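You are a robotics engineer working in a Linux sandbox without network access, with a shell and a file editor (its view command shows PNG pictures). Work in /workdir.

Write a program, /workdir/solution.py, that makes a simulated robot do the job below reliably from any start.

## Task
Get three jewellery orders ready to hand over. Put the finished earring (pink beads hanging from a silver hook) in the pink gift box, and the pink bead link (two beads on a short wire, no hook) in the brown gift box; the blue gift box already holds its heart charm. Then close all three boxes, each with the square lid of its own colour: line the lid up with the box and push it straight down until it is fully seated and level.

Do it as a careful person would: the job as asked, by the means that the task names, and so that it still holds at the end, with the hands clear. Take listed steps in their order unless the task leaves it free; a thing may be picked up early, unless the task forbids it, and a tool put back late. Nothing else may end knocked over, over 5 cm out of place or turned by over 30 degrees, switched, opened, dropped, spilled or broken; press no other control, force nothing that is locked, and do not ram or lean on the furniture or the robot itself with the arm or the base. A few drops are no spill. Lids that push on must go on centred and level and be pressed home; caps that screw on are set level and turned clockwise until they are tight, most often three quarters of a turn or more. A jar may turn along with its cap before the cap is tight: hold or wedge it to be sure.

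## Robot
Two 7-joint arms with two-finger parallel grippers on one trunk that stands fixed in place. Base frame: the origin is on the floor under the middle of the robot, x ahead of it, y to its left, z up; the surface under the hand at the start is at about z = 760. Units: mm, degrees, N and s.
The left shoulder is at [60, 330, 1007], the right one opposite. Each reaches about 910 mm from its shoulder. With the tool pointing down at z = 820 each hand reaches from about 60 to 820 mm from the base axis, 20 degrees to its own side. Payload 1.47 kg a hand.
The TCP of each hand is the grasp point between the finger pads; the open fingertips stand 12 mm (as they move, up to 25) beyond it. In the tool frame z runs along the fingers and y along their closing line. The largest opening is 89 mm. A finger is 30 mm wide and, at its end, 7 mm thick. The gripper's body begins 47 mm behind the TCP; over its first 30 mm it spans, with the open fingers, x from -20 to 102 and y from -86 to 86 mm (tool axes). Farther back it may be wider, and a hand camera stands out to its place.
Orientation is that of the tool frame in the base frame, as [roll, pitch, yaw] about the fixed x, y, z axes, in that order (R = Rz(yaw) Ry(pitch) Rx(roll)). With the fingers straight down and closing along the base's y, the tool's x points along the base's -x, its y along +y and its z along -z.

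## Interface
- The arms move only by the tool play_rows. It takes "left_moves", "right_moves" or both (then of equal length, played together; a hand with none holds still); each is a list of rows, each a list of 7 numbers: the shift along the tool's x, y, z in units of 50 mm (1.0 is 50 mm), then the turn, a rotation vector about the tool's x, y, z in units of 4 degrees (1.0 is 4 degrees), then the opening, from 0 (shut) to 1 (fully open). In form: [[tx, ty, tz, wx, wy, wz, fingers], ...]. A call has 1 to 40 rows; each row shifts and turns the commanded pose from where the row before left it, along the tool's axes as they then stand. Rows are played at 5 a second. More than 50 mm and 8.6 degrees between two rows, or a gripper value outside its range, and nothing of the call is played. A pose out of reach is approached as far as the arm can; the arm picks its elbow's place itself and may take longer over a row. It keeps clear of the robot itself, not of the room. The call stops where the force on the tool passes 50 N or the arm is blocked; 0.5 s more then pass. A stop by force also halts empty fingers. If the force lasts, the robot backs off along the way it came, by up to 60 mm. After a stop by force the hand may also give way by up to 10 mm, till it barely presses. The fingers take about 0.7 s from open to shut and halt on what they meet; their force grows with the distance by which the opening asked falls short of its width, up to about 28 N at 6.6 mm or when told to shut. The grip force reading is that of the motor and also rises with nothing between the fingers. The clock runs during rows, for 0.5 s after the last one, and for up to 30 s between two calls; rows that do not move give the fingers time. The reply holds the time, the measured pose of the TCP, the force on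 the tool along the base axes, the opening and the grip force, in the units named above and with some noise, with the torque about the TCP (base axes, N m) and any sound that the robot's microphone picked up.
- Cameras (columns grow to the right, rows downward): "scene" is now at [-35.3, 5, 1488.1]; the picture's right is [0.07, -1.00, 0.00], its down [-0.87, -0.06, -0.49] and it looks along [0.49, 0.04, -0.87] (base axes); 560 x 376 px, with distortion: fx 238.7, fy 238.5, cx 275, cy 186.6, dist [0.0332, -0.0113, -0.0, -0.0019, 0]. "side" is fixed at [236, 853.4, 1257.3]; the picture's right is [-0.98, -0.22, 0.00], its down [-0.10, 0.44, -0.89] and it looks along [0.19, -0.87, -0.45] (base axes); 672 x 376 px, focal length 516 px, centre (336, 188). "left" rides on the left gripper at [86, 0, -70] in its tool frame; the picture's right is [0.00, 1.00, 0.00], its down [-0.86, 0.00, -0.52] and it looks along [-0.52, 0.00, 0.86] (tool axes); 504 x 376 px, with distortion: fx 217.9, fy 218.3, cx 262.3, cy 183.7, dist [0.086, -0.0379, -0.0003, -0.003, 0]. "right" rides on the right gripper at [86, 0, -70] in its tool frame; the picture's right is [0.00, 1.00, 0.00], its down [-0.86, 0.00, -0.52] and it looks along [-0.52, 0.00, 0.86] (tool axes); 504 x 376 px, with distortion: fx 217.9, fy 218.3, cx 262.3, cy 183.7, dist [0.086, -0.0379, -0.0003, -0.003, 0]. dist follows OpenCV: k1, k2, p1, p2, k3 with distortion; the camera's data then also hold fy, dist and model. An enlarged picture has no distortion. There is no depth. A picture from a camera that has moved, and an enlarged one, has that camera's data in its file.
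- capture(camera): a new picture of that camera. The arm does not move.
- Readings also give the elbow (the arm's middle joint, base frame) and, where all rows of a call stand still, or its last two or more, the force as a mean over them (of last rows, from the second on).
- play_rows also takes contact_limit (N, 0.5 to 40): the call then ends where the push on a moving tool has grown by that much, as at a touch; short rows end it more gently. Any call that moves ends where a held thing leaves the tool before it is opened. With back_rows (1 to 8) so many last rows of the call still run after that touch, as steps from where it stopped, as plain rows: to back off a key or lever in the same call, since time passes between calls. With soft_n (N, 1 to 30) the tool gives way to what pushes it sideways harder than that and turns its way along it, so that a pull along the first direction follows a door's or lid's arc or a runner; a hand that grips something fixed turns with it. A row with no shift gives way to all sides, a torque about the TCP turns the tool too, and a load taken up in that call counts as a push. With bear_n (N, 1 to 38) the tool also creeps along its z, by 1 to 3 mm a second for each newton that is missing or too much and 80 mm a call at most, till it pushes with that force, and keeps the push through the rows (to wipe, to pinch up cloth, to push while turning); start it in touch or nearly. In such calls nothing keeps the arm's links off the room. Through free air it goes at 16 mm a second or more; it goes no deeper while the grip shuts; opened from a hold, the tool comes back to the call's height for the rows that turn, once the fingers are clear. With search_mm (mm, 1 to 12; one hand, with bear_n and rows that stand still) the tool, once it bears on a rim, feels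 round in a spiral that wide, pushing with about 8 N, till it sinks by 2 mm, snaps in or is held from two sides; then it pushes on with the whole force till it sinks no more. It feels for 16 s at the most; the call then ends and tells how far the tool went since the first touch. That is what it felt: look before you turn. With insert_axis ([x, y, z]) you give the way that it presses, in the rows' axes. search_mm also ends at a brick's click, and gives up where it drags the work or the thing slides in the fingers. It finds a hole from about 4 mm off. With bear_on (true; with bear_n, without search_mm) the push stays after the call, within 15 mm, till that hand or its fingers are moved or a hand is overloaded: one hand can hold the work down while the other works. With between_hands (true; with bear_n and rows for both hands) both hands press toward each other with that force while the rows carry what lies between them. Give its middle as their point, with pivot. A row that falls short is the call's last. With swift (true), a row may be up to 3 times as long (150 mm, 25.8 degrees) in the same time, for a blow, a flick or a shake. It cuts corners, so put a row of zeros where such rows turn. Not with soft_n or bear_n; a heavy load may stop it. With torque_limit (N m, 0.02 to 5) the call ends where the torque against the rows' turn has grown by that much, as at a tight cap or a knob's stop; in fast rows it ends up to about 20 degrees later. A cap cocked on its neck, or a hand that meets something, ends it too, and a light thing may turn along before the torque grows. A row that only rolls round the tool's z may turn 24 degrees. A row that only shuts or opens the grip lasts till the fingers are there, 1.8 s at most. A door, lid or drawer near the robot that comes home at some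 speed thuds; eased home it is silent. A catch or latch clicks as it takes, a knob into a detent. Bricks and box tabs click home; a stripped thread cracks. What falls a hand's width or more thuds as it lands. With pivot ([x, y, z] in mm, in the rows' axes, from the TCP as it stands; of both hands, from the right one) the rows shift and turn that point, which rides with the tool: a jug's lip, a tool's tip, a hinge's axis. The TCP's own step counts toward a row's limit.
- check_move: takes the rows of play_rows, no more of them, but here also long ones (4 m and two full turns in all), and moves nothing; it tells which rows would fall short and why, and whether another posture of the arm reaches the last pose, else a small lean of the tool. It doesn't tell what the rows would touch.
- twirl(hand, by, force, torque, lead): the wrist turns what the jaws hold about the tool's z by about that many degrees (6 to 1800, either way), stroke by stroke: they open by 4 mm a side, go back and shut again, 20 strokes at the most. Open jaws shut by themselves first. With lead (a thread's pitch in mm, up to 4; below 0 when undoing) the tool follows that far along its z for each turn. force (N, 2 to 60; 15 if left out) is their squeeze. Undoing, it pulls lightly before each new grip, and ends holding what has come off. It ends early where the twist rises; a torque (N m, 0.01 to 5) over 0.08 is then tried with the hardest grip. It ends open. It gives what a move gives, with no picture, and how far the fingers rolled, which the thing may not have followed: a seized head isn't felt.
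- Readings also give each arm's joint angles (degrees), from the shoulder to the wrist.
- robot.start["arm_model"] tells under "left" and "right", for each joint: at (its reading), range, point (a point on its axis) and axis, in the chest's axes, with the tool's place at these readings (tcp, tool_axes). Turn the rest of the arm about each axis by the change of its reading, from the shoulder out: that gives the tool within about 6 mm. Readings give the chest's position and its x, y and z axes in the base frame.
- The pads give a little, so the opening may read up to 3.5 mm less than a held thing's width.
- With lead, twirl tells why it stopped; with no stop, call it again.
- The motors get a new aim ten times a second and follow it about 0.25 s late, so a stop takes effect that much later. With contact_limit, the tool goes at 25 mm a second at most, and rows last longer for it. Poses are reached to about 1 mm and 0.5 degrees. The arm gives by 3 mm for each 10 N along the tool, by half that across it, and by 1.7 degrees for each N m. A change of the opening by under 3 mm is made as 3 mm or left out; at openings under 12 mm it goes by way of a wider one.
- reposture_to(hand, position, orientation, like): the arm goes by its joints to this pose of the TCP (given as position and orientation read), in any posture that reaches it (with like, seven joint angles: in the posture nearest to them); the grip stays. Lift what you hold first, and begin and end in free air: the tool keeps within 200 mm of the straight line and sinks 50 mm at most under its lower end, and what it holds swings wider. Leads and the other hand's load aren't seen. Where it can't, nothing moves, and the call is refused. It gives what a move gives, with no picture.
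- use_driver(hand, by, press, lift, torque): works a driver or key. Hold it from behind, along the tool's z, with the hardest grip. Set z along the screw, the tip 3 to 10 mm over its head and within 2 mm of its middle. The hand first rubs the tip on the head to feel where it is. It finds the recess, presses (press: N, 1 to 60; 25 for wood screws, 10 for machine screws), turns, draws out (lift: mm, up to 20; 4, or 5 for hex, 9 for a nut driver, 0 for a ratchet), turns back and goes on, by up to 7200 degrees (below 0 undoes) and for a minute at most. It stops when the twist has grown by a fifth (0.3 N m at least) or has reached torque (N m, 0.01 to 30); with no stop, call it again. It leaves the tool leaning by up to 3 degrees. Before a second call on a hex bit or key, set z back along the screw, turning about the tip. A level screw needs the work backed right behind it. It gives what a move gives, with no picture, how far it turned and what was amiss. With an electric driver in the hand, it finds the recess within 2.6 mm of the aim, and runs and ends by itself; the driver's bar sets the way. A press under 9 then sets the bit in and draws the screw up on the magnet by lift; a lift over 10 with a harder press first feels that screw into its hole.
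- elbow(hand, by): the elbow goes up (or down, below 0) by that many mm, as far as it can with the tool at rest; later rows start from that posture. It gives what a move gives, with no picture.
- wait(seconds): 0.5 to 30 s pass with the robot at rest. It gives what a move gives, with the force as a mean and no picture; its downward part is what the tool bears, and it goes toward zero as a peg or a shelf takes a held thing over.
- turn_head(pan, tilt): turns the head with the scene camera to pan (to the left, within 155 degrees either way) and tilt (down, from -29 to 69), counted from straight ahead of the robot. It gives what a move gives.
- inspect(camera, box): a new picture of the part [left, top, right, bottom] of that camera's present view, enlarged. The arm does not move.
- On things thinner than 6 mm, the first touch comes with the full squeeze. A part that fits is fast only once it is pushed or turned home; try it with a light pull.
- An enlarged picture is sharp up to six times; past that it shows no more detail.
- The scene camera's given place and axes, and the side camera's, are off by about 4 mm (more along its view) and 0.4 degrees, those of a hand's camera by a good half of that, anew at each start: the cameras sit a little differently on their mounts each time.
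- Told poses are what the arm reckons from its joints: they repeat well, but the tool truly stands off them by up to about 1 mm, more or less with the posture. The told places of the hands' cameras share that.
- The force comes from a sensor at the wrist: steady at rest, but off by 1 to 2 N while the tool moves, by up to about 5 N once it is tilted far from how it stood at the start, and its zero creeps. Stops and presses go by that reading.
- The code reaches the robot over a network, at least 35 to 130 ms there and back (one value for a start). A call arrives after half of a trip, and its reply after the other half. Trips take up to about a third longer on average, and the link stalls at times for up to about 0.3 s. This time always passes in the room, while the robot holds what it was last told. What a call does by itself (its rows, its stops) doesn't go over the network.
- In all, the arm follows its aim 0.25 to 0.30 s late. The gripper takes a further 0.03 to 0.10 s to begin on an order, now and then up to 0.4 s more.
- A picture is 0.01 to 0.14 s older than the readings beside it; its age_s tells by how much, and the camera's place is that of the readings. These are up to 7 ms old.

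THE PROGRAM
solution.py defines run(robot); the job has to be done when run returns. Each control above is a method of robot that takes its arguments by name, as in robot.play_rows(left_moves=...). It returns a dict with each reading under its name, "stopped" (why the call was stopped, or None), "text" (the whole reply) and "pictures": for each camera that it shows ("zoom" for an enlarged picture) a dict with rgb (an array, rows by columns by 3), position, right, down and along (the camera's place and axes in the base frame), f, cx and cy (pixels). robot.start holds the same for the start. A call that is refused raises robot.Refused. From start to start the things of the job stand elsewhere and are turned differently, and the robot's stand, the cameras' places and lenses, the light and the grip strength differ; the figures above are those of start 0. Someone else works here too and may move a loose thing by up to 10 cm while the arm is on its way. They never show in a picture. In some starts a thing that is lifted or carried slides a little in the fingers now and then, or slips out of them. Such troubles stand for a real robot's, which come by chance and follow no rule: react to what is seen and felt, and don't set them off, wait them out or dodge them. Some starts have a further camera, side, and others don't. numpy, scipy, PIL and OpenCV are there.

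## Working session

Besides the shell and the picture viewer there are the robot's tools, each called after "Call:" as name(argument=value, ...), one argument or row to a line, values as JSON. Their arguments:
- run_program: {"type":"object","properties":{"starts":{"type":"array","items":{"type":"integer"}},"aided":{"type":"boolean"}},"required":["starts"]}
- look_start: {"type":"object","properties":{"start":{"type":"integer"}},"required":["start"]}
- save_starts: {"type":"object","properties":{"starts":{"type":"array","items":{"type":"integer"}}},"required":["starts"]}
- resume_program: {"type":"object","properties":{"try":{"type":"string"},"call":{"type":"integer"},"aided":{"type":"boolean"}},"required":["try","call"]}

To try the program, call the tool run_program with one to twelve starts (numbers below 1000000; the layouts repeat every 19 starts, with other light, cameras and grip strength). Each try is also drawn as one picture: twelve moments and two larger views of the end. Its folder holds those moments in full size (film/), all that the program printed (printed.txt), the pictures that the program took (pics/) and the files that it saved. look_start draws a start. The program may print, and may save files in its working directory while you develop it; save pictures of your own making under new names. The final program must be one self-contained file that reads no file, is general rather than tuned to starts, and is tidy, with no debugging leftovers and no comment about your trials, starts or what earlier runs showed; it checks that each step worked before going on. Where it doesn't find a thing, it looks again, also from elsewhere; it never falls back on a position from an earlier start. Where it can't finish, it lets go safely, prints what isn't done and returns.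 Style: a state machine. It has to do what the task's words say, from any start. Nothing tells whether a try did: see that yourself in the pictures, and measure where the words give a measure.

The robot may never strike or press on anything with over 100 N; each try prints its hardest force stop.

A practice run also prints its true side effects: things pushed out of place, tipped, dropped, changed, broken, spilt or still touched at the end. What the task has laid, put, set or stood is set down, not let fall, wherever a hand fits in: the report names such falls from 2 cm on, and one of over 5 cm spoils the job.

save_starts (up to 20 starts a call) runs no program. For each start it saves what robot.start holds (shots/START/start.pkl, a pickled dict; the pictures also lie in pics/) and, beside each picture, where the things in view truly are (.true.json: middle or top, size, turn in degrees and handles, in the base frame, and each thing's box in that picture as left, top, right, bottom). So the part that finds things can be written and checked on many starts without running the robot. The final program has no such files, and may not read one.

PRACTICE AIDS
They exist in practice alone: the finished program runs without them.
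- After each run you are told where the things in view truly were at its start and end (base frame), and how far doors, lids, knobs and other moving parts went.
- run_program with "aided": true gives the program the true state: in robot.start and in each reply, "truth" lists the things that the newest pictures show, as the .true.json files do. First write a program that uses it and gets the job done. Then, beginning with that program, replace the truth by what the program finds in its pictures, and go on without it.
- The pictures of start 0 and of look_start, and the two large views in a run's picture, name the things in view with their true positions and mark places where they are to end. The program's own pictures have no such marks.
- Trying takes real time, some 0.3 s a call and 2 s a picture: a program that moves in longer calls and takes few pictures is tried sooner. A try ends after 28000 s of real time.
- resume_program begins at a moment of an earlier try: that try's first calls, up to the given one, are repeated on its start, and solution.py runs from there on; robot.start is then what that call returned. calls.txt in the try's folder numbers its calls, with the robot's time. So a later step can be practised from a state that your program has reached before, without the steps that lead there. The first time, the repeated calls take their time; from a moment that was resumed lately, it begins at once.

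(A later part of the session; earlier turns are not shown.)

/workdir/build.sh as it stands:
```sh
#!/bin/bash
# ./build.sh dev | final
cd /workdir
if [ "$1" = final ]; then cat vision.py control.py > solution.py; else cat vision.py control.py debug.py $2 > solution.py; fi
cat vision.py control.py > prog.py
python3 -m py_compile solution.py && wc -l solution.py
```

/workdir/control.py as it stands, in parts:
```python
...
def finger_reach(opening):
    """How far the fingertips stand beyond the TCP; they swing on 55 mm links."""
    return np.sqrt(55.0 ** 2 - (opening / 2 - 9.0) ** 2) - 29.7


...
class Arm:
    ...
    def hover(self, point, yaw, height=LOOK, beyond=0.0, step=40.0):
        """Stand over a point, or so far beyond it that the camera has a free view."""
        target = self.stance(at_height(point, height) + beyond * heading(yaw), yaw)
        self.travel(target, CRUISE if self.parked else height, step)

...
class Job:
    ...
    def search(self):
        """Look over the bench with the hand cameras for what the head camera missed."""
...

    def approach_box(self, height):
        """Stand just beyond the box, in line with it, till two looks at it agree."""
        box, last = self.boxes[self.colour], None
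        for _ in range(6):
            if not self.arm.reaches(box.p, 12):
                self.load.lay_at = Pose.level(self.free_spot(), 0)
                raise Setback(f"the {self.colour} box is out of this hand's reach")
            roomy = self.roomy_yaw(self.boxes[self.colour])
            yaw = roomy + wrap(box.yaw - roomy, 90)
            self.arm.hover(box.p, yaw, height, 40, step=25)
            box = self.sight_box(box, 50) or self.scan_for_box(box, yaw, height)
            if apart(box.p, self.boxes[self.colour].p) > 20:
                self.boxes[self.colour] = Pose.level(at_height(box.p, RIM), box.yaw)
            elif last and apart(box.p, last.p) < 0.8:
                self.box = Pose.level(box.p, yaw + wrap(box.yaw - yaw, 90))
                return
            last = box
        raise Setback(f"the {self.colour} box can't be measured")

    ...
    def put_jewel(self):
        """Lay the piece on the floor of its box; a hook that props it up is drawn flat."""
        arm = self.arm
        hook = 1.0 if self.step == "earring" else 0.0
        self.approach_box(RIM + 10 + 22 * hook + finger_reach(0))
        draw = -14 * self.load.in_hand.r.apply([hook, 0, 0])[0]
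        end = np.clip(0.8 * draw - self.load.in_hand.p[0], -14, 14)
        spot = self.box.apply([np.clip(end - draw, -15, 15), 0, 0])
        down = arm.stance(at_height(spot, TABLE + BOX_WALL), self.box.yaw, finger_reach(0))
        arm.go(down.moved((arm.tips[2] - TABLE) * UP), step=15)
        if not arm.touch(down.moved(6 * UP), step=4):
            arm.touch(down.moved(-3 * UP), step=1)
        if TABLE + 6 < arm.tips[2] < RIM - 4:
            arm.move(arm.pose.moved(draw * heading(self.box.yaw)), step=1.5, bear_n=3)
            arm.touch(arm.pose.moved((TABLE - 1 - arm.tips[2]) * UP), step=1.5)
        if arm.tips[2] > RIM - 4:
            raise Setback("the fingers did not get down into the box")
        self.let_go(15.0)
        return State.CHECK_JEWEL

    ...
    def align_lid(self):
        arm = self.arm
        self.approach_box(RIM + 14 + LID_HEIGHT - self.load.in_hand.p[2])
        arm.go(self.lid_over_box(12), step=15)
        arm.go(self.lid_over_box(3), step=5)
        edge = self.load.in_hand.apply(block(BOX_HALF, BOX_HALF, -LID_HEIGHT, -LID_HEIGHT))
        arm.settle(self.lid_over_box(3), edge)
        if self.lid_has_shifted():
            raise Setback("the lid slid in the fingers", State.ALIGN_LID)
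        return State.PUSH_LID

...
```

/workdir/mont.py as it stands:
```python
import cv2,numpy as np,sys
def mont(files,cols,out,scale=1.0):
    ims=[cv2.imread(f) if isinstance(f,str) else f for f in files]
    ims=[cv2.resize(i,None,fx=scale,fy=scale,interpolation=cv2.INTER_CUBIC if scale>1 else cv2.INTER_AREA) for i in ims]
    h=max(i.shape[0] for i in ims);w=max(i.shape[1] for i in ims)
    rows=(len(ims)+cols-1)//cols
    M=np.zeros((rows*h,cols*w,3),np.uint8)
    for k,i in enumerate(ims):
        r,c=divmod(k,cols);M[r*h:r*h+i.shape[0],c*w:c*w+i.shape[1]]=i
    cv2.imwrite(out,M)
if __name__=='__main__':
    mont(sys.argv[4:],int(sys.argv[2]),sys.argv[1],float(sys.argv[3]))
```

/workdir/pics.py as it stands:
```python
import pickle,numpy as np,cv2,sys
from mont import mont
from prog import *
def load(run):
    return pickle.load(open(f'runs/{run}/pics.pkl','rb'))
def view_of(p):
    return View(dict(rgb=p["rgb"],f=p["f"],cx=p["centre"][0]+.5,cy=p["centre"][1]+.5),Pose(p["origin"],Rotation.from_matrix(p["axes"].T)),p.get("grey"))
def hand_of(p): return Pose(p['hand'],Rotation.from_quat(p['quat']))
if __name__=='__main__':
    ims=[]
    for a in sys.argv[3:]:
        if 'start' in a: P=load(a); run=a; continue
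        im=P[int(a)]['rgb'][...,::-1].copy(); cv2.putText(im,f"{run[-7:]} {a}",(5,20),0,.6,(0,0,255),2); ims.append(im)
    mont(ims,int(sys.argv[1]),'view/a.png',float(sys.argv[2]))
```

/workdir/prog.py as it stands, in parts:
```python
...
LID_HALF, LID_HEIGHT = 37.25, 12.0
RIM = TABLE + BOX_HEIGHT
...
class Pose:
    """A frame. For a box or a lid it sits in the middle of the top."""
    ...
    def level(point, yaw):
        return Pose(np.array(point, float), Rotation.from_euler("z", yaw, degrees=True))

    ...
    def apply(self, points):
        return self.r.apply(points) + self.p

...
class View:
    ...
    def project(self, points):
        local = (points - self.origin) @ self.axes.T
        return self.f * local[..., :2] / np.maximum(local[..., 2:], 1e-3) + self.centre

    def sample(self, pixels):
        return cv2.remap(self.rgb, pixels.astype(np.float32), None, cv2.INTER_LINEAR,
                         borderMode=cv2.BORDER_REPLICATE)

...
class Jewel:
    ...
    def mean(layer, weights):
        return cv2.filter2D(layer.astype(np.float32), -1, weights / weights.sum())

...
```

```bash
cd /workdir && cat > t43.py <<'E'
import re,glob,os,collections,sys
cnt=collections.Counter(); N=collections.Counter()
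for d in sorted(sum((glob.glob('runs/%s_start*'%p) for p in sys.argv[1:]),[])):
    f=d+'/log.txt'
    if not os.path.exists(f): continue
    L=open(f).read().split('\n'); st=int(d.split('start')[1])
    if any('INJECT' in l or l.startswith('RES') for l in L): continue
    state='';tg=None;p0=None
    if any(l.startswith('== put_jewel') for l in L): cnt[st%19]+=1
    for l in L:
        if l.startswith('=='): state=l[3:]
        if l.startswith('== put_j') or l.startswith('== align'): N[l[3:]]+=1
        m=re.match(r'\s+([\d.]+) (play) (\w) n=(\d+).*pos=(\[.*?\]).*op=([\d.]+)/([\d.]+)',l)
        if m:
            if state.startswith('pick'): tg=float(m[1]); p0=eval(m[5])
            if ('left the' in l or 'held thing' in l) and not state.startswith('pick_lid') and tg:
                print(d[5:],st%19,state,'t since lift %.1f'%(float(m[1])-tg),'from',p0,'at',m[5],'n',m[4],re.search(r'row \d+',l)[0],m[6])
        if 'setback' in l and ('slid' in l or 'slipped' in l or 'in the hand' in l): print(d[5:],st%19,state,l)
print(sorted(cnt.items())); print(N)
E
python3 t43.py '01[3-9]' '02*' '03[23]'
```

```text
013_start1 1 put_jewel ['link'] t since lift 3.9 from [590.4, 235.0, 807.0] at [373.4, 123.0, 821.1] n 1 row 1 0.0
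013_start7 7 align_lid ['blue'] t since lift 1.9 from [560.9, 251.2, 796.0] at [576.2, 118.5, 820.7] n 7 row 7 73.0
017_start13 13 align_lid ['brown'] !! setback the lid slid in the fingers
028_start102 7 align_lid ['pink'] !! setback the lid slid in the fingers
028_start109 14 put_jewel ['earring'] t since lift 5.2 from [372.3, -332.0, 805.0] at [404.7, 109.9, 841.4] n 23 row 23 0.0
033_start128 14 put_jewel ['earring'] t since lift 4.8 from [372.2, -331.6, 805.0] at [407.4, 73.6, 842.0] n 23 row 22 0.0
033_start130 16 align_lid ['pink'] !! setback the lid slid in the fingers
033_start135 2 put_jewel ['earring'] t since lift 5.8 from [531.5, -225.9, 805.0] at [423.8, 10.4, 841.8] n 1 row 1 0.0
[(0, 4), (1, 8), (2, 5), (3, 4), (4, 3), (5, 4), (6, 4), (7, 7), (8, 4), (9, 5), (10, 4), (11, 4), (12, 5), (13, 5), (14, 3), (15, 6), (16, 4), (17, 4), (18, 3)]
Counter({"align_lid ['brown']": 102, "align_lid ['blue']": 96, "align_lid ['pink']": 94, "put_jewel ['earring']": 93, "put_jewel ['link']": 87})
```

```bash
cd /workdir && python3 - <<'E'
s=open('control.py').read()
def rep(a,b):
    global s
    assert s.count(a)==1,a
    s=s.replace(a,b)
rep('''    def approach_box(self, height):
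        """Stand just beyond the box, in line with it, till two looks at it agree."""''','''    def approach_box(self, height, beyond):
        """Stand over the box, in line with it, till two looks at it agree."""''')
rep("self.arm.hover(box.p, yaw, height, 40, step=25)","self.arm.hover(box.p, yaw, height, beyond, step=25)")
rep("self.approach_box(RIM + 10 + 22 * hook + finger_reach(0))","self.approach_box(RIM + 10 + 22 * hook + finger_reach(0), beyond=0)")
rep("self.approach_box(RIM + 14 + LID_HEIGHT - self.load.in_hand.p[2])","self.approach_box(RIM + 14 + LID_HEIGHT - self.load.in_hand.p[2], beyond=40)")
open('control.py','w').write(s)
E
./build.sh dev
```

```text
1451 solution.py
```

Call:
run_program(
  starts=[128,135,109,124],
)

```text
start 128: the program ran to its end; ended at 304 s after 226 calls; force stops 0; side effects: none; picture: runs/039_start128/film.png
truly, at the start (base frame, mm): gift box middle [418.0, -70.0, 773.0], turned 109.0 degrees; gift box middle [376.0, 97.0, 773.0], turned 22.0 degrees; gift box lid middle [552.0, -292.0, 766.0], turned 107.0 degrees; gift box lid middle [530.0, -147.0, 766.0], turned -163.0 degrees; gift box lid middle [434.0, 456.0, 766.0], turned -85.0 degrees; gift box middle [480.0, 110.0, 773.0], turned -90.0 degrees; heart charm middle [489.0, 110.0, 762.0], turned -90.0 degrees; bead drop middle [369.0, -336.0, 763.0], turned to -60.6 degrees (shut -125.0, open 125.0); round-nose pliers handle middle [582.0, -55.0, 766.0], turned to -0.0 degrees (shut 0.0, open 15.0); round-nose pliers middle [607.0, -52.0, 766.0], turned -90.0 degrees; sorting dish middle [650.0, -200.0, 772.0], turned -90.0 degrees; sorting dish middle [630.0, 380.0, 772.0], turned -90.0 degrees; steel bangle middle [700.0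, -285.0, 762.0], turned -90.0 degrees; brass bangle middle [670.0, -370.0, 762.0], turned -90.0 degrees
truly, at the end (base frame, mm): gift box middle [419.0, -69.0, 773.0], turned 109.0 degrees; gift box middle [378.0, 99.0, 773.0], turned 23.0 degrees; gift box lid middle [378.0, 99.0, 781.0], turned -157.0 degrees; gift box lid middle [420.0, -69.0, 781.0], turned -161.0 degrees; gift box lid middle [479.0, 108.0, 781.0], turned -180.0 degrees; gift box middle [479.0, 108.0, 773.0], turned -90.0 degrees; kitchen scale tare button middle [574.0, 615.0, 779.0], slid to -0.0 (shut 0.0, open 2.0); sponge middle [630.0, -480.0, 776.0]
truly, parts that move: bead drop turns from -125 (shut) to 125 (open) degrees: -60.6 at the start, -67.4 to -9 on the way, -29.4 at the end; round-nose pliers handle turns from 0 (shut) to 15 (open) degrees: -0 at the start, -0 to -0 on the way, -0 at the end; kitchen scale tare button slides from 0 (shut) to 2 (open) mm: -0 at the start, -0 to -0 on the way, -0 at the end; flat-nose pliers handle turns from 0 (shut) to 24 (open) degrees: -0 at the start, -0 to -0 on the way, -0 at the end; pin end turns from 0 (shut) to 85 (open) degrees: -0 at the start, -0 to -0 on the way, -0 at the end; pin end turns from 0 (shut) to 85 (open) degrees: -0 at the start, -0 to -0 on the way, -0 at the end; pin end turns from 0 (shut) to 85 (open) degrees: -0 at the start, -0 to -0 on the way, -0 at the end; pin end turns from 0 (shut) to 85 (open) degrees: -0 at the start, -0 to -0 on the way, -0 at the end
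pink: the lid is not to be seen in the hand
pink: the lid caught on the rim
brown: the lid caught on the rim
blue: the lid caught on the rim
Both pieces are packed and all three boxes are closed.

start 135: the program ran to its end; ended at 241 s after 175 calls; force stops 0; side effects: none; picture: runs/039_start135/film.png
truly, at the start (base frame, mm): gift box middle [484.0, -137.0, 773.0], turned -130.0 degrees; gift box middle [387.0, 25.0, 773.0], turned -110.0 degrees; gift box lid middle [369.0, -221.0, 766.0], turned 11.0 degrees; gift box lid middle [473.0, -403.0, 766.0], turned -29.0 degrees; gift box lid middle [400.0, 371.0, 766.0], turned 8.0 degrees; gift box middle [480.0, 60.0, 773.0], turned -90.0 degrees; bead drop middle [527.0, -228.0, 763.0], turned to -60.6 degrees (shut -125.0, open 125.0); heart charm middle [489.0, 60.0, 762.0], turned -90.0 degrees; round-nose pliers handle middle [582.0, -105.0, 766.0], turned to -0.0 degrees (shut 0.0, open 15.0); round-nose pliers middle [607.0, -102.0, 766.0], turned -90.0 degrees; sorting dish middle [650.0, -250.0, 772.0], turned -90.0 degrees; sorting dish middle [630.0, 330.0, 772.0], turned -90.0 degrees; steel bangle middle [700.0, -335.0, 762.0], turned -90.0 degrees; brass bangle middle [670.0, -420.0, 762.0], turned -90.0 degrees
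truly, at the end (base frame, mm): gift box middle [485.0, -137.0, 773.0], turned -130.0 degrees; gift box middle [388.0, 26.0, 773.0], turned -110.0 degrees; gift box lid middle [388.0, 26.0, 781.0], turned 70.0 degrees; gift box lid middle [485.0, -137.0, 781.0], turned 50.0 degrees; gift box lid middle [481.0, 60.0, 781.0], turned -90.0 degrees; gift box middle [481.0, 60.0, 773.0], turned -90.0 degrees; kitchen scale tare button middle [574.0, 565.0, 779.0], slid to -0.0 (shut 0.0, open 2.0); sponge middle [630.0, -530.0, 776.0]
truly, parts that move: bead drop turns from -125 (shut) to 125 (open) degrees: -60.6 at the start, -69.4 to -60.6 on the way, -65.5 at the end; round-nose pliers handle turns from 0 (shut) to 15 (open) degrees: -0 at the start, -0 to -0 on the way, -0 at the end; kitchen scale tare button slides from 0 (shut) to 2 (open) mm: -0 at the start, -0 to -0 on the way, -0 at the end; flat-nose pliers handle turns from 0 (shut) to 24 (open) degrees: -0 at the start, -0 to -0 on the way, -0 at the end; hook eye turns from 0 (shut) to 70 (open) degrees: -0 at the start, -0 to -0 on the way, -0 at the end; hook eye turns from 0 (shut) to 70 (open) degrees: -0 at the start, -0 to -0 on the way, -0 at the end; hook eye turns from 0 (shut) to 70 (open) degrees: -0 at the start, -0 to -0 on the way, -0 at the end
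blue: the lid caught on the rim
Both pieces are packed and all three boxes are closed.

start 109: the program ran to its end; ended at 205 s after 155 calls; force stops 0; side effects: none; picture: runs/039_start109/film.png
truly, at the start (base frame, mm): gift box middle [418.0, -70.0, 773.0], turned 109.0 degrees; gift box middle [376.0, 97.0, 773.0], turned 22.0 degrees; gift box lid middle [552.0, -292.0, 766.0], turned 107.0 degrees; gift box lid middle [530.0, -147.0, 766.0], turned -163.0 degrees; gift box lid middle [434.0, 456.0, 766.0], turned -85.0 degrees; gift box middle [480.0, 110.0, 773.0], turned -90.0 degrees; heart charm middle [489.0, 110.0, 762.0], turned -90.0 degrees; bead drop middle [369.0, -336.0, 763.0], turned to -60.6 degrees (shut -125.0, open 125.0); round-nose pliers handle middle [582.0, -55.0, 766.0], turned to -0.0 degrees (shut 0.0, open 15.0); sorting dish middle [650.0, -200.0, 772.0], turned -90.0 degrees; round-nose pliers middle [607.0, -52.0, 766.0], turned -90.0 degrees; sorting dish middle [630.0, 380.0, 772.0], turned -90.0 degrees; steel bangle middle [700.0, -285.0, 762.0], turned -90.0 degrees; brass bangle middle [670.0, -370.0, 762.0], turned -90.0 degrees
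truly, at the end (base frame, mm): gift box middle [419.0, -69.0, 773.0], turned 109.0 degrees; gift box middle [377.0, 98.0, 773.0], turned 22.0 degrees; gift box lid middle [376.0, 98.0, 781.0], turned -157.0 degrees; gift box lid middle [419.0, -69.0, 781.0], turned -161.0 degrees; gift box lid middle [480.0, 110.0, 781.0], turned -180.0 degrees; gift box middle [480.0, 110.0, 773.0], turned -90.0 degrees; kitchen scale tare button middle [574.0, 615.0, 779.0], slid to -0.0 (shut 0.0, open 2.0); sponge middle [630.0, -480.0, 776.0]
truly, parts that move: bead drop turns from -125 (shut) to 125 (open) degrees: -60.6 at the start, -60.6 to 30.4 on the way, -36.6 at the end; round-nose pliers handle turns from 0 (shut) to 15 (open) degrees: -0 at the start, -0 to -0 on the way, -0 at the end; kitchen scale tare button slides from 0 (shut) to 2 (open) mm: -0 at the start, -0 to -0 on the way, -0 at the end; flat-nose pliers handle turns from 0 (shut) to 24 (open) degrees: -0 at the start, -0 to -0 on the way, -0 at the end; pin end turns from 0 (shut) to 85 (open) degrees: -0 at the start, -0 to -0 on the way, -0 at the end; pin end turns from 0 (shut) to 85 (open) degrees: -0 at the start, -0 to -0 on the way, -0 at the end; pin end turns from 0 (shut) to 85 (open) degrees: -0 at the start, -0 to -0 on the way, -0 at the end; pin end turns from 0 (shut) to 85 (open) degrees: -0 at the start, -0 to -0 on the way, -0 at the end
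Both pieces are packed and all three boxes are closed.

start 124: the program ran to its end; ended at 231 s after 166 calls; force stops 0; side effects: none; picture: runs/039_start124/film.png
truly, at the start (base frame, mm): gift box middle [484.0, -112.0, 773.0], turned -79.0 degrees; gift box middle [376.0, 160.0, 773.0], turned -160.0 degrees; gift box lid middle [521.0, -258.0, 766.0], turned 85.0 degrees; gift box lid middle [446.0, 44.0, 766.0], turned -121.0 degrees; gift box lid middle [362.0, 341.0, 766.0], turned 118.0 degrees; gift box middle [480.0, 160.0, 773.0], turned -90.0 degrees; heart charm middle [489.0, 160.0, 762.0], turned -90.0 degrees; sorting dish middle [650.0, -150.0, 772.0], turned -90.0 degrees; round-nose pliers handle middle [582.0, -5.0, 766.0], turned to -0.0 degrees (shut 0.0, open 15.0); round-nose pliers middle [607.0, -2.0, 766.0], turned -90.0 degrees; steel bangle middle [700.0, -235.0, 762.0], turned -90.0 degrees; brass bangle middle [670.0, -320.0, 762.0], turned -90.0 degrees; sponge middle [630.0, -430.0, 776.0]; sorting dish middle [630.0, 430.0, 772.0], turned -90.0 degrees
truly, at the end (base frame, mm): gift box middle [485.0, -112.0, 773.0], turned -78.0 degrees; gift box middle [377.0, 160.0, 773.0], turned -160.0 degrees; gift box lid middle [377.0, 160.0, 781.0], turned 110.0 degrees; gift box lid middle [485.0, -112.0, 781.0], turned -169.0 degrees; gift box lid middle [480.0, 159.0, 781.0], turned 90.0 degrees; gift box middle [480.0, 159.0, 773.0], turned -90.0 degrees; sponge middle [630.0, -430.0, 776.0]; sorting dish middle [630.0, 430.0, 772.0], turned -90.0 degrees; water jug middle [680.0, -575.0, 832.0], turned -70.0 degrees
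truly, parts that move: round-nose pliers handle turns from 0 (shut) to 15 (open) degrees: -0 at the start, -0 to -0 on the way, -0 at the end; kitchen scale tare button slides from 0 (shut) to 2 (open) mm: -0 at the start, -0 to -0 on the way, -0 at the end; bead drop turns from -125 (shut) to 125 (open) degrees: -60.6 at the start, -70.9 to -60.6 on the way, -62.4 at the end; cleaner time key slides from 0 (shut) to 2 (open) mm: -0 at the start, -0 to -0 on the way, -0 at the end; cleaner start key slides from 0 (shut) to 2 (open) mm: -0 at the start, -0 to -0 on the way, -0 at the end; flat-nose pliers handle turns from 0 (shut) to 24 (open) degrees: -0 at the start, -0 to -0 on the way, -0 at the end; hook eye turns from 0 (shut) to 70 (open) degrees: -0 at the start, -0 to -0 on the way, -0 at the end; hook eye turns from 0 (shut) to 70 (open) degrees: -0 at the start, -0 to -0 on the way, -0 at the end
Both pieces are packed and all three boxes are closed.
```

```bash
cd /workdir && python3 t43.py 039; for s in 128 135; do echo "--- $s"; grep -E "^== (pick_lid|push_lid)|!!|SETTLE|SHIFT|mount|   box " runs/039_start$s/log.txt | cut -c1-170; done; grep -A8 -m1 "^== pick_lid" runs/039_start128/log.txt | sed 's/ rpy=.* op=/ op=/; s/ j=[-0-9,]*//' | cut -c1-120
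```

```text
039_start128 14 align_lid ['pink'] !! setback the lid is not to be seen in the hand
[(2, 1), (10, 1), (14, 2)]
Counter({"align_lid ['pink']": 6, "align_lid ['blue']": 6, "align_lid ['brown']": 5, "put_jewel ['earring']": 4, "put_jewel ['link']": 4})
--- 128
    mount right 0.62 [-84.68   0.38  69.75]
    mount right 0.9 [-86.14   1.04  74.43]
   box (375.91 96.93 785.89 | 0.00 0.00 22.60) in_hand None
    mount left 0.88 [-85.61  -0.32  67.13]
   box (418.57 -69.88 786.36 | 0.00 0.00 18.60) in_hand None
== pick_lid ['pink']
!! setback the lid is not to be seen in the hand
   box (418.57 -69.88 786.36 | 0.00 0.00 18.60) in_hand (0.13 0.00 -7.47 | 0.06 0.14 -0.12)
== pick_lid ['pink']
    SETTLE [ 0.05  0.28 -0.2 ] [ 0.15  0.24 -0.2 ] (0.12 0.24 -0.20 | -0.01 -0.10 0.04)
    SHIFT (0.01 -0.09 0.23 | 0.18 0.21 0.19) 0.49 share 0.97
   box (377.79 98.48 786.44 | 0.00 0.00 22.87) in_hand (0.20 0.01 -8.26 | -0.61 -0.30 -0.09)
== push_lid ['pink']
    SHIFT (-0.06 0.05 1.06 | -1.00 0.19 0.12) 1.85 share 0.90
!! setback the lid caught on the rim
    SETTLE [-0.4  -0.06  0.07] [ 0.04  0.01 -0.13] (-0.20 0.16 -0.14 | -0.43 -0.70 0.12)
    SHIFT (-0.02 -0.06 0.23 | 0.11 0.21 0.14) 0.43 share 0.96
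   box (377.96 98.70 786.60 | 0.00 0.00 22.80) in_hand (0.20 0.10 -7.44 | -1.83 -0.30 -0.09)
== push_lid ['pink']
    SHIFT (0.19 0.03 0.55 | -0.62 0.62 0.15) 1.37 share 0.90
== pick_lid ['brown']
    SETTLE [-0.24  0.08  0.4 ] [-0.18 -0.2   0.6 ] (-0.13 -0.30 0.60 | 0.30 0.16 -0.22)
    SHIFT (0.01 -0.01 0.11 | -0.03 0.03 0.01) 0.15 share 0.92
   box (417.73 -70.06 786.03 | 0.00 0.00 -71.33) in_hand (-0.48 0.01 -7.87 | -0.29 0.06 0.05)
== push_lid ['brown']
    SHIFT (-0.23 0.00 0.04 | -0.37 -2.46 -0.02) 1.91 share 0.99
!! setback the lid caught on the rim
    SETTLE [-0.69  0.48 -0.29] [0.15 0.01 0.21] (0.03 -0.03 0.21 | 0.10 -0.35 0.02)
    SHIFT (0.01 -0.04 0.15 | 0.01 0.04 -0.01) 0.18 share 0.99
   box (418.40 -70.37 786.08 | 0.00 0.00 -71.30) in_hand (-0.76 0.05 -7.95 | -0.70 -2.45 0.04)
== push_lid ['brown']
    SHIFT (0.04 -0.05 0.13 | 0.03 0.04 0.00) 0.18 share 0.99
== pick_lid ['blue']
    SETTLE [ 0.54 -0.53 -0.25] [-0.1   0.71  0.35] (-0.33 0.94 0.36 | -0.63 -0.62 0.22)
    SHIFT (0.04 -0.07 0.13 | 0.05 0.15 0.09) 0.26 share 0.95
   box (480.57 110.03 785.90 | 0.00 0.00 -0.02) in_hand (-0.26 0.10 -9.05 | 0.17 -0.02 -0.10)
== push_lid ['blue']
    SHIFT (0.11 0.09 1.03 | -1.35 0.65 0.14) 2.35 share 0.84
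!! setback the lid caught on the rim
    SETTLE [-0.24 -0.35  0.39] [-0.13 -0.01  0.51] (-0.26 -0.43 0.51 | 1.18 -0.36 0.04)
    SHIFT (0.02 -0.08 0.15 | 0.04 0.14 0.06) 0.26 share 0.99
   box (479.82 109.76 785.94 | 0.00 0.00 0.24) in_hand (-0.10 0.23 -8.17 | -1.32 0.44 -0.03)
== push_lid ['blue']
    SHIFT (-0.00 -0.07 0.13 | 0.04 0.09 0.05) 0.21 share 0.95
--- 135
    mount right 0.88 [-87.38  -0.57  68.45]
   box (387.16 24.54 785.93 | 0.00 0.00 -20.17) in_hand None
    mount left 0.88 [-85.09  -0.41  69.08]
   box (484.78 -135.97 785.90 | 0.00 0.00 49.81) in_hand None
== pick_lid ['pink']
    SETTLE [-0.5  -0.06 -0.66] [ 0.12 -0.17 -0.05] (-0.16 -0.40 -0.06 | 0.66 -0.81 -0.04)
    SHIFT (0.18 -0.11 -0.01 | 0.23 -0.05 0.17) 0.31 share 0.97
   box (386.90 24.70 785.44 | 0.00 0.00 -20.12) in_hand (0.44 0.10 -7.82 | -0.44 0.39 0.03)
== push_lid ['pink']
    SHIFT (0.18 -0.09 0.00 | 0.21 -0.05 0.17) 0.31 share 0.92
== pick_lid ['brown']
    SETTLE [ 0.07  1.13 -0.1 ] [ 0.25 -0.48  0.6 ] (0.26 -0.69 0.60 | 0.59 0.03 0.11)
    SHIFT (-0.34 -0.03 0.06 | -0.13 -0.36 0.02) 0.38 share 0.96
   box (484.06 -137.79 785.84 | 0.00 0.00 -40.47) in_hand (0.15 0.06 -8.76 | -0.11 0.43 -0.16)
== push_lid ['brown']
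    SHIFT (0.17 -0.10 0.48 | 0.65 0.43 0.00) 1.20 share 0.92
== pick_lid ['blue']
    SETTLE [-0.66  0.38 -0.03] [0.19 0.1  0.47] (0.62 -0.29 0.46 | 1.12 1.26 -0.16)
    SHIFT (-0.08 -0.10 0.13 | 0.12 -0.04 0.12) 0.24 share 0.96
   box (481.01 60.19 786.22 | 0.00 0.00 0.19) in_hand (0.18 -0.01 -7.82 | -0.08 0.36 0.03)
== push_lid ['blue']
    SHIFT (-0.29 -0.02 0.23 | -0.38 -2.16 0.25) 1.91 share 0.96
!! setback the lid caught on the rim
    SETTLE [ 0.54 -0.31 -0.35] [ 0.25  0.21 -0.34] (0.10 0.54 -0.35 | -0.95 -0.45 -0.18)
    SHIFT (0.00 -0.03 0.14 | 0.01 0.11 0.06) 0.21 share 0.99
   box (481.42 60.93 786.12 | 0.00 0.00 0.06) in_hand (-0.13 0.01 -7.74 | -0.46 -1.95 0.19)
== push_lid ['blue']
    SHIFT (0.00 -0.04 0.16 | 0.02 0.15 0.09) 0.27 share 0.92
== pick_lid ['pink']
    102.7 play r n=2  pos=[552.5, -291.9, 822.9] op=80.9/0.0 
    103.5 play r n=1  pos=[551.9, -293.1, 815.6] op=80.9/0.0 
    105.2 play r n=5 {'contact_limit': 3.0} pos=[552.0, -292.6, 794.1] op=80.9/0.1 
    106.8 play r n=5 {'contact_limit': 3.0} pos=[552.0, -292.6, 779.7] op=80.9/0.1 
    108.0 play r n=2  pos=[551.9, -292.3, 779.8] op=72.8/0.1 
    109.6 play r n=2  pos=[551.9, -292.3, 779.8] op=80.9/0.0 
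    110.8 play r n=2  pos=[551.9, -292.3, 779.8] op=72.8/0.1 
    112.0 play r n=3  pos=[551.5, -292.2, 795.2] op=72.8/0.1 
```

```bash
cd /workdir && cat > t44.py <<'E'
import re,glob,sys,numpy as np
rows=[]
for d in sorted(sum((glob.glob('runs/%s_start*'%p) for p in sys.argv[1:]),[])):
    state='';W=[];first=True
    for l in open(d+'/log.txt'):
        if l.startswith('=='):
            state=l.split()[1]
            if state=='pick_lid': W=[];first=True
        m=re.match(r'\s+([\d.]+) play (\w) n=(\d+).*op=([\d.]+)/([\d.]+)',l)
        if m and state=='align_lid': W.append((float(m[4]),float(m[5])))
        if 'SETTLE' in l: se=l
        if 'SHIFT' in l and state=='push_lid' and W:
            v=[float(x) for x in re.findall(r'-?\d+\.\d+',l)]
            rows.append((int(d.split('start')[1]),first,*np.mean(W,0),v[6],v[3],v[4]));first=False
r=np.array(rows,float); np.set_printoptions(precision=2,suppress=True,linewidth=150)
for name,k in (('74.0',r[:,2]<74.2),('74.4',r[:,2]>=74.2)):
    q=r[k&(r[:,1]>0)&(r[:,2]>73.5)]
    if len(q): print(name,len(q),'shift hist',np.histogram(q[:,4],[0,.5,1,1.5,9])[0],'force',np.percentile(q[:,3],[0,50,100]))
print(r[r[:,4]>1.0])
E
python3 t44.py '02[348]' '03[23]'; python3 t44.py 039; grep -A60 -m1 "^== align_lid \['brown" runs/039_start128/log.txt | grep -B100 -m1 '!!' | sed 's/ F=.* op=/ op=/; s/ j=[-0-9,]*//' | cut -c1-130 | tail -32
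```

```text
74.0 96 shift hist [83  3  4  6] force [0.57 2.63 3.05]
74.4 72 shift hist [61  4  3  4] force [0.85 1.2  2.8 ]
[[ 20.     1.    74.5    1.33   1.36   0.99  -0.69]
 [ 26.     1.    74.1    2.08   1.39   0.66  -1.4 ]
 [ 20.     1.    74.5    2.8    2.2   -1.54   0.18]
 [ 20.     0.    74.27   2.88   1.36  -1.12  -0.38]
 [ 21.     1.    73.9    2.73   1.64  -0.46   2.  ]
 [ 22.     1.    74.5    1.04   3.06   0.29  -3.76]
 [ 28.     1.    73.9    2.6    1.48  -0.46   1.7 ]
 [ 36.     1.    73.6    0.98   1.12   0.09   0.74]
 [ 36.     1.    74.2    1.05   1.79   0.71   1.55]
 [ 53.     1.    74.     2.67   3.45  -0.58  -4.1 ]
 [103.     1.    74.2    1.52   1.25  -0.52   1.  ]
 [108.     0.    74.3    1.31   2.78  -1.63   1.25]
 [108.     1.    74.1    2.75   1.98  -0.56   2.24]
 [108.     0.    74.1    2.81   1.26  -0.66   0.69]
 [109.     1.    74.2    2.38   1.9   -1.14   0.57]
 [109.     0.    74.2    2.25   1.32   0.29  -1.53]
 [112.     1.    74.     2.79   2.32  -0.56   2.02]
 [117.     1.    73.9    1.23   1.19   0.87  -0.87]
 [124.     1.    74.1    2.81   2.16   0.58  -2.37]
 [124.     1.    73.2    0.36   1.6   -1.44  -0.63]
 [124.     0.    73.2    0.4    2.15   1.2    0.9 ]
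 [124.     0.    73.2    0.35   1.69  -1.61  -0.3 ]
 [124.     0.    73.2    0.42   2.41   0.63  -0.69]
 [124.     1.    73.2    0.5    2.6    1.95   0.8 ]
 [124.     0.    73.2    0.68   2.84  -1.6   -0.95]
 [124.     0.    73.2    0.49   3.65   4.16   1.  ]
 [124.     0.    73.2    0.6    2.43  -0.29   0.61]
 [124.     1.    74.1    2.74   1.73  -0.94   0.45]
 [129.     1.    74.5    0.95   1.04   0.08  -0.37]]
74.0 9 shift hist [4 0 1 4] force [2.4  2.8  3.45]
74.4 3 shift hist [3 0 0 0] force [2.45 2.67 3.18]
[[128.     1.    74.1    3.45   1.85  -1.     0.19]
 [128.     0.    74.1    3.33   1.37  -0.62   0.62]
 [128.     1.    74.1    2.7    1.91  -0.37  -2.46]
 [128.     1.    74.1    3.38   2.35  -1.35   0.65]
 [135.     1.    73.9    2.74   1.2    0.65   0.43]
 [135.     1.    73.9    2.8    1.91  -0.38  -2.16]]
== align_lid ['brown']
    195.3 play r n=7  pos=[430.6, -104.6, 819.9] rpy=[0.5, 0.1, -71.7] op=74.1/2.9 
    pic 29 ['look', 'sight_box', '_sight_box']
    fit_lid (430.38 -104.16 812.03 | -0.79 -0.04 -71.64) share 1.00 len 218
    sight_box 50 (417.85 -70.43 785.95 | 0.00 0.00 18.58)
    196.4 play r n=1  pos=[429.9, -107.7, 820.1] rpy=[-0.1, -0.3, -71.1] op=74.1/2.9 
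    pic 30 ['look', 'sight_box', '_sight_box']
    fit_lid (429.76 -107.20 812.23 | -0.19 0.36 -71.05) share 1.00 len 218
    sight_box 50 (417.73 -70.06 786.03 | 0.00 0.00 18.67)
    197.8 play r n=3  pos=[418.3, -71.2, 817.9] rpy=[-0.4, 0.5, -71.6] op=74.1/2.5 
    198.8 play r n=2  pos=[417.5, -70.5, 809.3] rpy=[-0.6, 0.0, -71.1] op=74.1/2.6 
    201.0 play r n=8  pos=[417.5, -70.5, 809.5] rpy=[-0.6, -0.1, -71.6] op=74.1/2.6 
    SETTLE [-0.24  0.08  0.4 ] [-0.18 -0.2   0.6 ] (-0.13 -0.30 0.60 | 0.30 0.16 -0.22)
    pic 31 ['look', 'lid_has_shifted', 'align_lid']
    SHIFT (0.01 -0.01 0.11 | -0.03 0.03 0.01) 0.15 share 0.92
   box (417.73 -70.06 786.03 | 0.00 0.00 -71.33) in_hand (-0.48 0.01 -7.87 | -0.29 0.06 0.05)
== push_lid ['brown']
    202.5 play r n=4 {'contact_limit': 4.0} pos=[418.3, -70.7, 802.6] rpy=[-1.0, 0.2, -71.7] op=74.1/3.3 
    pic 32 ['look', 'lid_has_shifted', 'push_lid']
    SHIFT (-0.23 0.00 0.04 | -0.37 -2.46 -0.02) 1.91 share 0.99
    204.0 play r n=4  pos=[417.7, -70.6, 815.3] rpy=[-1.1, 0.2, -71.6] op=74.1/2.9 
!! setback the lid caught on the rim
```

```bash
cd /workdir && cat > t45.py <<'E'
import re,glob,sys,numpy as np,collections
rows=[]
for d in sorted(sum((glob.glob('runs/%s_start*'%p) for p in sys.argv[1:]),[])):
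    L=open(d+'/log.txt').read().split('\n')
    for i,l in enumerate(L):
        if l.startswith('== put_jewel'):
            pre=[x for x in L[i-5:i] if ' play ' in x]
            post=[]
            for x in L[i+1:]:
                if x.startswith('=='): break
                post.append(x)
            g=lambda x:(eval(re.search(r'pos=(\[.*?\])',x)[1]),*map(float,re.search(r'op=([\d.]+)/([\d.]+)',x).groups()))
            a=g(pre[-2]); P=[g(x) for x in post if ' play ' in x]
            slip=any('left the' in x or 'held thing' in x for x in post)
            rows.append((d[5:],l.split("'")[1],a[0][2],a[1],a[2],[p[1] for p in P[:4]],slip))
for kind in ('earring','link'):
    print(kind,sorted(collections.Counter(round(r[3]*2.5)/2.5 for r in rows if r[1]==kind).items()))
for r in rows:
    if r[-1] or r[0].startswith('039') or r[3]>6.6: print(r)
E
python3 t45.py '013' '01[789]' '02[348]' '03[239]'
```

```text
earring [(5.2, 1), (5.6, 38), (6.0, 10), (6.4, 37), (7.6, 1)]
link [(5.2, 1), (5.6, 6), (6.0, 74)]
('013_start1', 'link', 787.1, 5.2, 23.5, [5.2, 0.0], True)
('017_start7', 'earring', 785.5, 7.6, 28.3, [7.6, 7.6, 7.6, 7.6], False)
('028_start109', 'earring', 785.2, 6.5, 27.6, [0.0], True)
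('033_start128', 'earring', 784.9, 6.5, 27.3, [0.0], True)
('033_start135', 'earring', 785.3, 6.3, 27.1, [6.3, 0.0], True)
('039_start109', 'earring', 786.0, 5.8, 26.5, [5.8, 5.8, 5.8, 5.8], False)
('039_start109', 'link', 784.7, 6.1, 27.0, [6.1, 6.1, 6.1, 6.1], False)
('039_start124', 'earring', 785.5, 6.4, 27.9, [6.4, 6.4, 6.4, 6.4], False)
('039_start124', 'link', 785.3, 6.0, 27.3, [6.0, 6.0, 6.0, 6.0], False)
('039_start128', 'earring', 785.0, 6.5, 27.8, [6.0, 6.0, 6.0, 5.7], False)
('039_start128', 'link', 785.2, 6.0, 27.5, [6.0, 6.0, 6.0, 6.0], False)
('039_start135', 'earring', 785.1, 6.3, 27.6, [6.3, 6.3, 6.3, 6.3], False)
('039_start135', 'link', 786.3, 5.6, 26.4, [5.6, 5.6, 5.6, 5.6], False)
```

```bash
cd /workdir && cat >> t45.py <<'E'
for kind in ('earring','link'):
    for w in (5.2,5.6,6.0,6.4):
        q=[r for r in rows if r[1]==kind and round(r[3]*2.5)/2.5==w]
        if q: print(kind,w,len(q),'z',np.percentile([r[2] for r in q],[0,25,50,75,100]).round(1),'changed',sum(abs(r[5][-1]-r[3])>.2 for r in q),'layouts',sorted(collections.Counter(int(r[0].split('start')[1])%19 for r in q).items()))
E
python3 t45.py '02[348]' '03[239]' | tail -6; python3 - <<'E'
import json,glob
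for f in sorted(glob.glob('/workdir/shots/*/pics/*.true.json'))[:200]:
    T=json.load(open(f)); T=T if isinstance(T,list) else T.get('things',T)
    q=[t for t in T if 'bead' in str(t.get('name','')) and ('drop' in t['name'] or 'earring' in t['name'] or 'link' in t['name'])]
    if len(q)>=3:
        for t in q: print({k:v for k,v in t.items() if k!='box'})
        break
E
python3 - <<'E'
import sys; sys.path.insert(0,'/workdir')
import os; os.chdir('/workdir')
from pics import *
ims=[]
for run in ('039_start128','039_start124','039_start109'):
    P=load(run)
    p=[p for p in P if 'sight_jewel' in p['names']][1]
    v=view_of(p)
    import re
    m=re.search(r'jewel \((\S+) (\S+) \S+ \| \S+ \S+ (\S+)\)',open(f'runs/{run}/log.txt').read())
    c=np.array([float(m[1]),float(m[2]),763]); yaw=float(m[3])
    a,b=np.meshgrid(np.arange(-20,40,.15),np.arange(-20,20,.15))
    pts=Pose.level(c,yaw).apply(np.stack([a.ravel(),-b.ravel(),0*a.ravel()],1)).reshape(a.shape+(3,))
    ims.append(v.sample(v.project(pts))[...,::-1].clip(0,255).astype(np.uint8))
mont(ims,3,'view/a.png',1.0)
E
```

```text
earring 5.2 1 z [785.9 785.9 785.9 785.9 785.9] changed 0 layouts [(15, 1)]
earring 5.6 21 z [784.1 785.3 785.7 786.  791.1] changed 0 layouts [(0, 1), (1, 3), (2, 1), (4, 1), (5, 1), (7, 3), (9, 4), (11, 2), (12, 1), (13, 1), (14, 1), (15, 2)]
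earring 6.0 8 z [784.9 785.7 786.3 787.3 807. ] changed 4 layouts [(1, 2), (3, 1), (7, 1), (12, 1), (13, 1), (15, 1), (16, 1)]
earring 6.4 33 z [784.1 785.1 785.3 785.5 786.4] changed 18 layouts [(0, 2), (1, 2), (2, 3), (3, 1), (4, 1), (5, 2), (6, 2), (8, 3), (10, 3), (11, 1), (13, 2), (14, 4), (16, 2), (17, 3), (18, 2)]
link 5.6 5 z [785.2 786.3 786.3 786.4 786.6] changed 0 layouts [(1, 1), (2, 4)]
link 6.0 57 z [783.5 785.  785.3 785.5 786.3] changed 0 layouts [(0, 3), (1, 5), (3, 2), (4, 2), (5, 3), (6, 2), (7, 4), (8, 3), (9, 5), (10, 3), (11, 3), (12, 2), (13, 4), (14, 4), (15, 4), (16, 3), (17, 3), (18, 2)]
```

View /workdir/view/a.png

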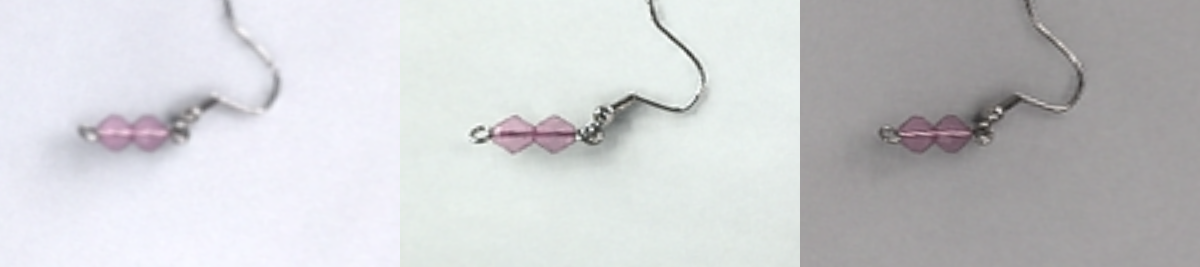

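```bash
cd /workdir; python3 - <<'E'
import re,glob,collections
for d in sorted(glob.glob('runs/028_start*')+glob.glob('runs/03[239]_start*')):
    L=open(d+'/log.txt').read().split('\n')
    for i,l in enumerate(L):
        if l.startswith("== put_jewel ['earring"):
            pre=[x for x in L[i-5:i] if ' play ' in x][-2:]
            post=[]
            for x in L[i+1:]:
                if x.startswith('=='): break
                if ' play ' in x: post.append(x)
            g=lambda x:(float(x.split()[0]),float(re.search(r'op=([\d.]+)',x)[1]))
            S=[g(x) for x in pre+post]; S=[s for s in S if s[1]<8]
            if S[0][1]>6.15:
                ch=[(round(b[0]-S[0][0],1),b[1]) for a,b in zip(S,S[1:]) if abs(a[1]-b[1])>.2]
                print(d[-3:],S[0][1],ch,'held %.0f s'%(S[-1][0]-S[0][0]))
E
cat exp10.py; grep RES runs/031_start*/log.txt | head -5
```

```text
100 6.5 [(7.7, 5.7)] held 18 s
101 6.4 [(6.1, 6.1), (11.9, 5.8)] held 17 s
103 6.4 [(6.2, 5.8)] held 17 s
105 6.4 [] held 14 s
109 6.5 [(6.6, 0.0)] held 7 s
112 6.4 [] held 16 s
113 6.5 [] held 14 s
114 6.4 [(6.8, 5.5)] held 17 s
116 6.3 [] held 14 s
117 6.4 [] held 14 s
119 6.3 [(7.6, 5.6), (8.7, 5.2)] held 18 s
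120 6.5 [(6.5, 6.0), (12.2, 5.5)] held 17 s
122 6.5 [] held 14 s
124 6.4 [] held 15 s
125 6.3 [(1.4, 6.0), (9.8, 5.7)] held 15 s
127 6.3 [] held 13 s
128 6.5 [(6.2, 0.0)] held 6 s
128 6.5 [] held 12 s
130 6.3 [] held 14 s
131 6.4 [(7.4, 5.6)] held 17 s
132 6.4 [(4.6, 6.0)] held 15 s
135 6.3 [(7.3, 0.0)] held 7 s
124 6.4 [] held 15 s
128 6.5 [(6.6, 6.0), (12.0, 5.7)] held 16 s
135 6.3 [] held 14 s

import random
def run(robot):
    job = Job(Logged(robot)); rng = random.Random(1)
    job.survey()
    while job.find_jewel() is not State.PICK_JEWEL: pass
    arm = job.arm; home = job.jewel.pose; place = home
    for k in range(75):
        try:
            arm.asked = FULL_OPENING
            job.jewel = job.sight_jewel(place, LOOK - 10, 30)
            if job.jewel is None or job.jewel.kind != "earring":
                job.jewel = job.sight_jewel(place, LOOK + 25, 90)
                if job.jewel is None: break
                job.jewel = job.sight_jewel(job.jewel.pose, LOOK - 10, 30) or job.jewel
            place = job.jewel.pose
            centre, yaw, opening, leeway = job.plan_grasp()
            centre = centre + rng.uniform(-3, 3) * heading(yaw + 90)
            down = arm.stance(at_height(centre, TABLE), yaw, finger_reach(opening))
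            arm.grip(opening); arm.go(down.moved(12 * UP))
            arm.touch(down.moved(5 * UP), step=5) or arm.touch(down.moved(-4 * UP), 2.5, 1.0)
            z0 = arm.tips[2]; p0 = arm.pose.p; mode = "AEG"[k % 3]
            if z0 < TABLE + 2.5:
                if mode == "A": arm.grip(0.0)
                elif mode == "E": arm.grip(3.4)
                else: arm.grip(9.0); arm.grip(3.4)
                r = arm.reading; s1 = bool(r["stopped"]); w = arm.opening; g = r[arm.name + "_grasp_force"]; z2 = arm.tips[2]
                jump = np.linalg.norm(arm.pose.p - p0)
                s2 = arm.move(arm.pose.moved(25 * UP), step=6)
                dbg("RES", mode, "%.1f %.1f %.1f" % (z0, jump, z2), int(s1), w, g, int(bool(s2)), arm.opening)
                back = arm.stance(at_height(home.p, TABLE), yaw, finger_reach(0))
                held = arm.opening > 4.2
                if held:
                    arm.move(back.moved(25 * UP)); arm.touch(back.moved(5 * UP), step=5) or arm.touch(back, step=1.5)
                    if arm.tips[2] > TABLE + 6:
                        arm.move(arm.pose.moved(-14 * (job.jewel.pose.r.apply([1., 0, 0]))), step=1.5, bear_n=3); arm.touch(arm.pose.moved((TABLE - arm.tips[2]) * UP), step=1.5)
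                    dbg("END", mode, arm.opening)
                place = Pose.level(arm.tips, place.yaw)
                arm.grip(15.0)
            arm.go(arm.pose.moved(30 * UP))
        except Setback as e:
            dbg("!!", e); arm.grip(15.0); arm.move(arm.pose.moved(30 * UP))
runs/031_start100/log.txt:RES A 759.9 1.4 761.6 0 5.7 27.2 0 5.7
runs/031_start100/log.txt:RES E 759.8 0.0 760.1 0 5.7 6.3 0 5.7
runs/031_start100/log.txt:RES G 759.9 0.2 760.2 0 5.7 7.6 0 5.7
runs/031_start100/log.txt:RES A 759.5 0.0 759.8 0 5.7 26.6 0 5.7
runs/031_start100/log.txt:RES E 759.7 0.2 759.9 0 5.7 6.5 0 5.7
```

```bash
cd /workdir && for f in runs/03[01]_start*/log.txt; do echo -n "${f:5:12} "; grep "^RES" $f | awk '{w=$7; printf "%s", (w>6.15? toupper($2) : (w>4.2? "." : "_"))}'; echo; done; grep -m3 "^RES" runs/030_start*/log.txt | head -3; grep -n "mode ==\|else:" exp9.py
```

```text
030_start104 ............................................................
030_start105 ..C_............._
030_start107 A..............._...A.C.....................................
030_start111 ......................._
031_start100 .........................................................................
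031_start105 ...._...GA.................................................................
031_start107 ...........................................................................
031_start109 .................................................EGA.......................
031_start110 ..._.._................._
031_start111 .....................................G..................................
runs/030_start104/log.txt:RES A 760.2 760.2 760.5 0 5.7 24.5 0 5.7
runs/030_start104/log.txt:RES B 760.2 761.1 761.7 0 5.7 23.9 0 5.7
runs/030_start104/log.txt:RES C 760.0 760.0 760.4 0 5.7 24.4 0 5.7
```

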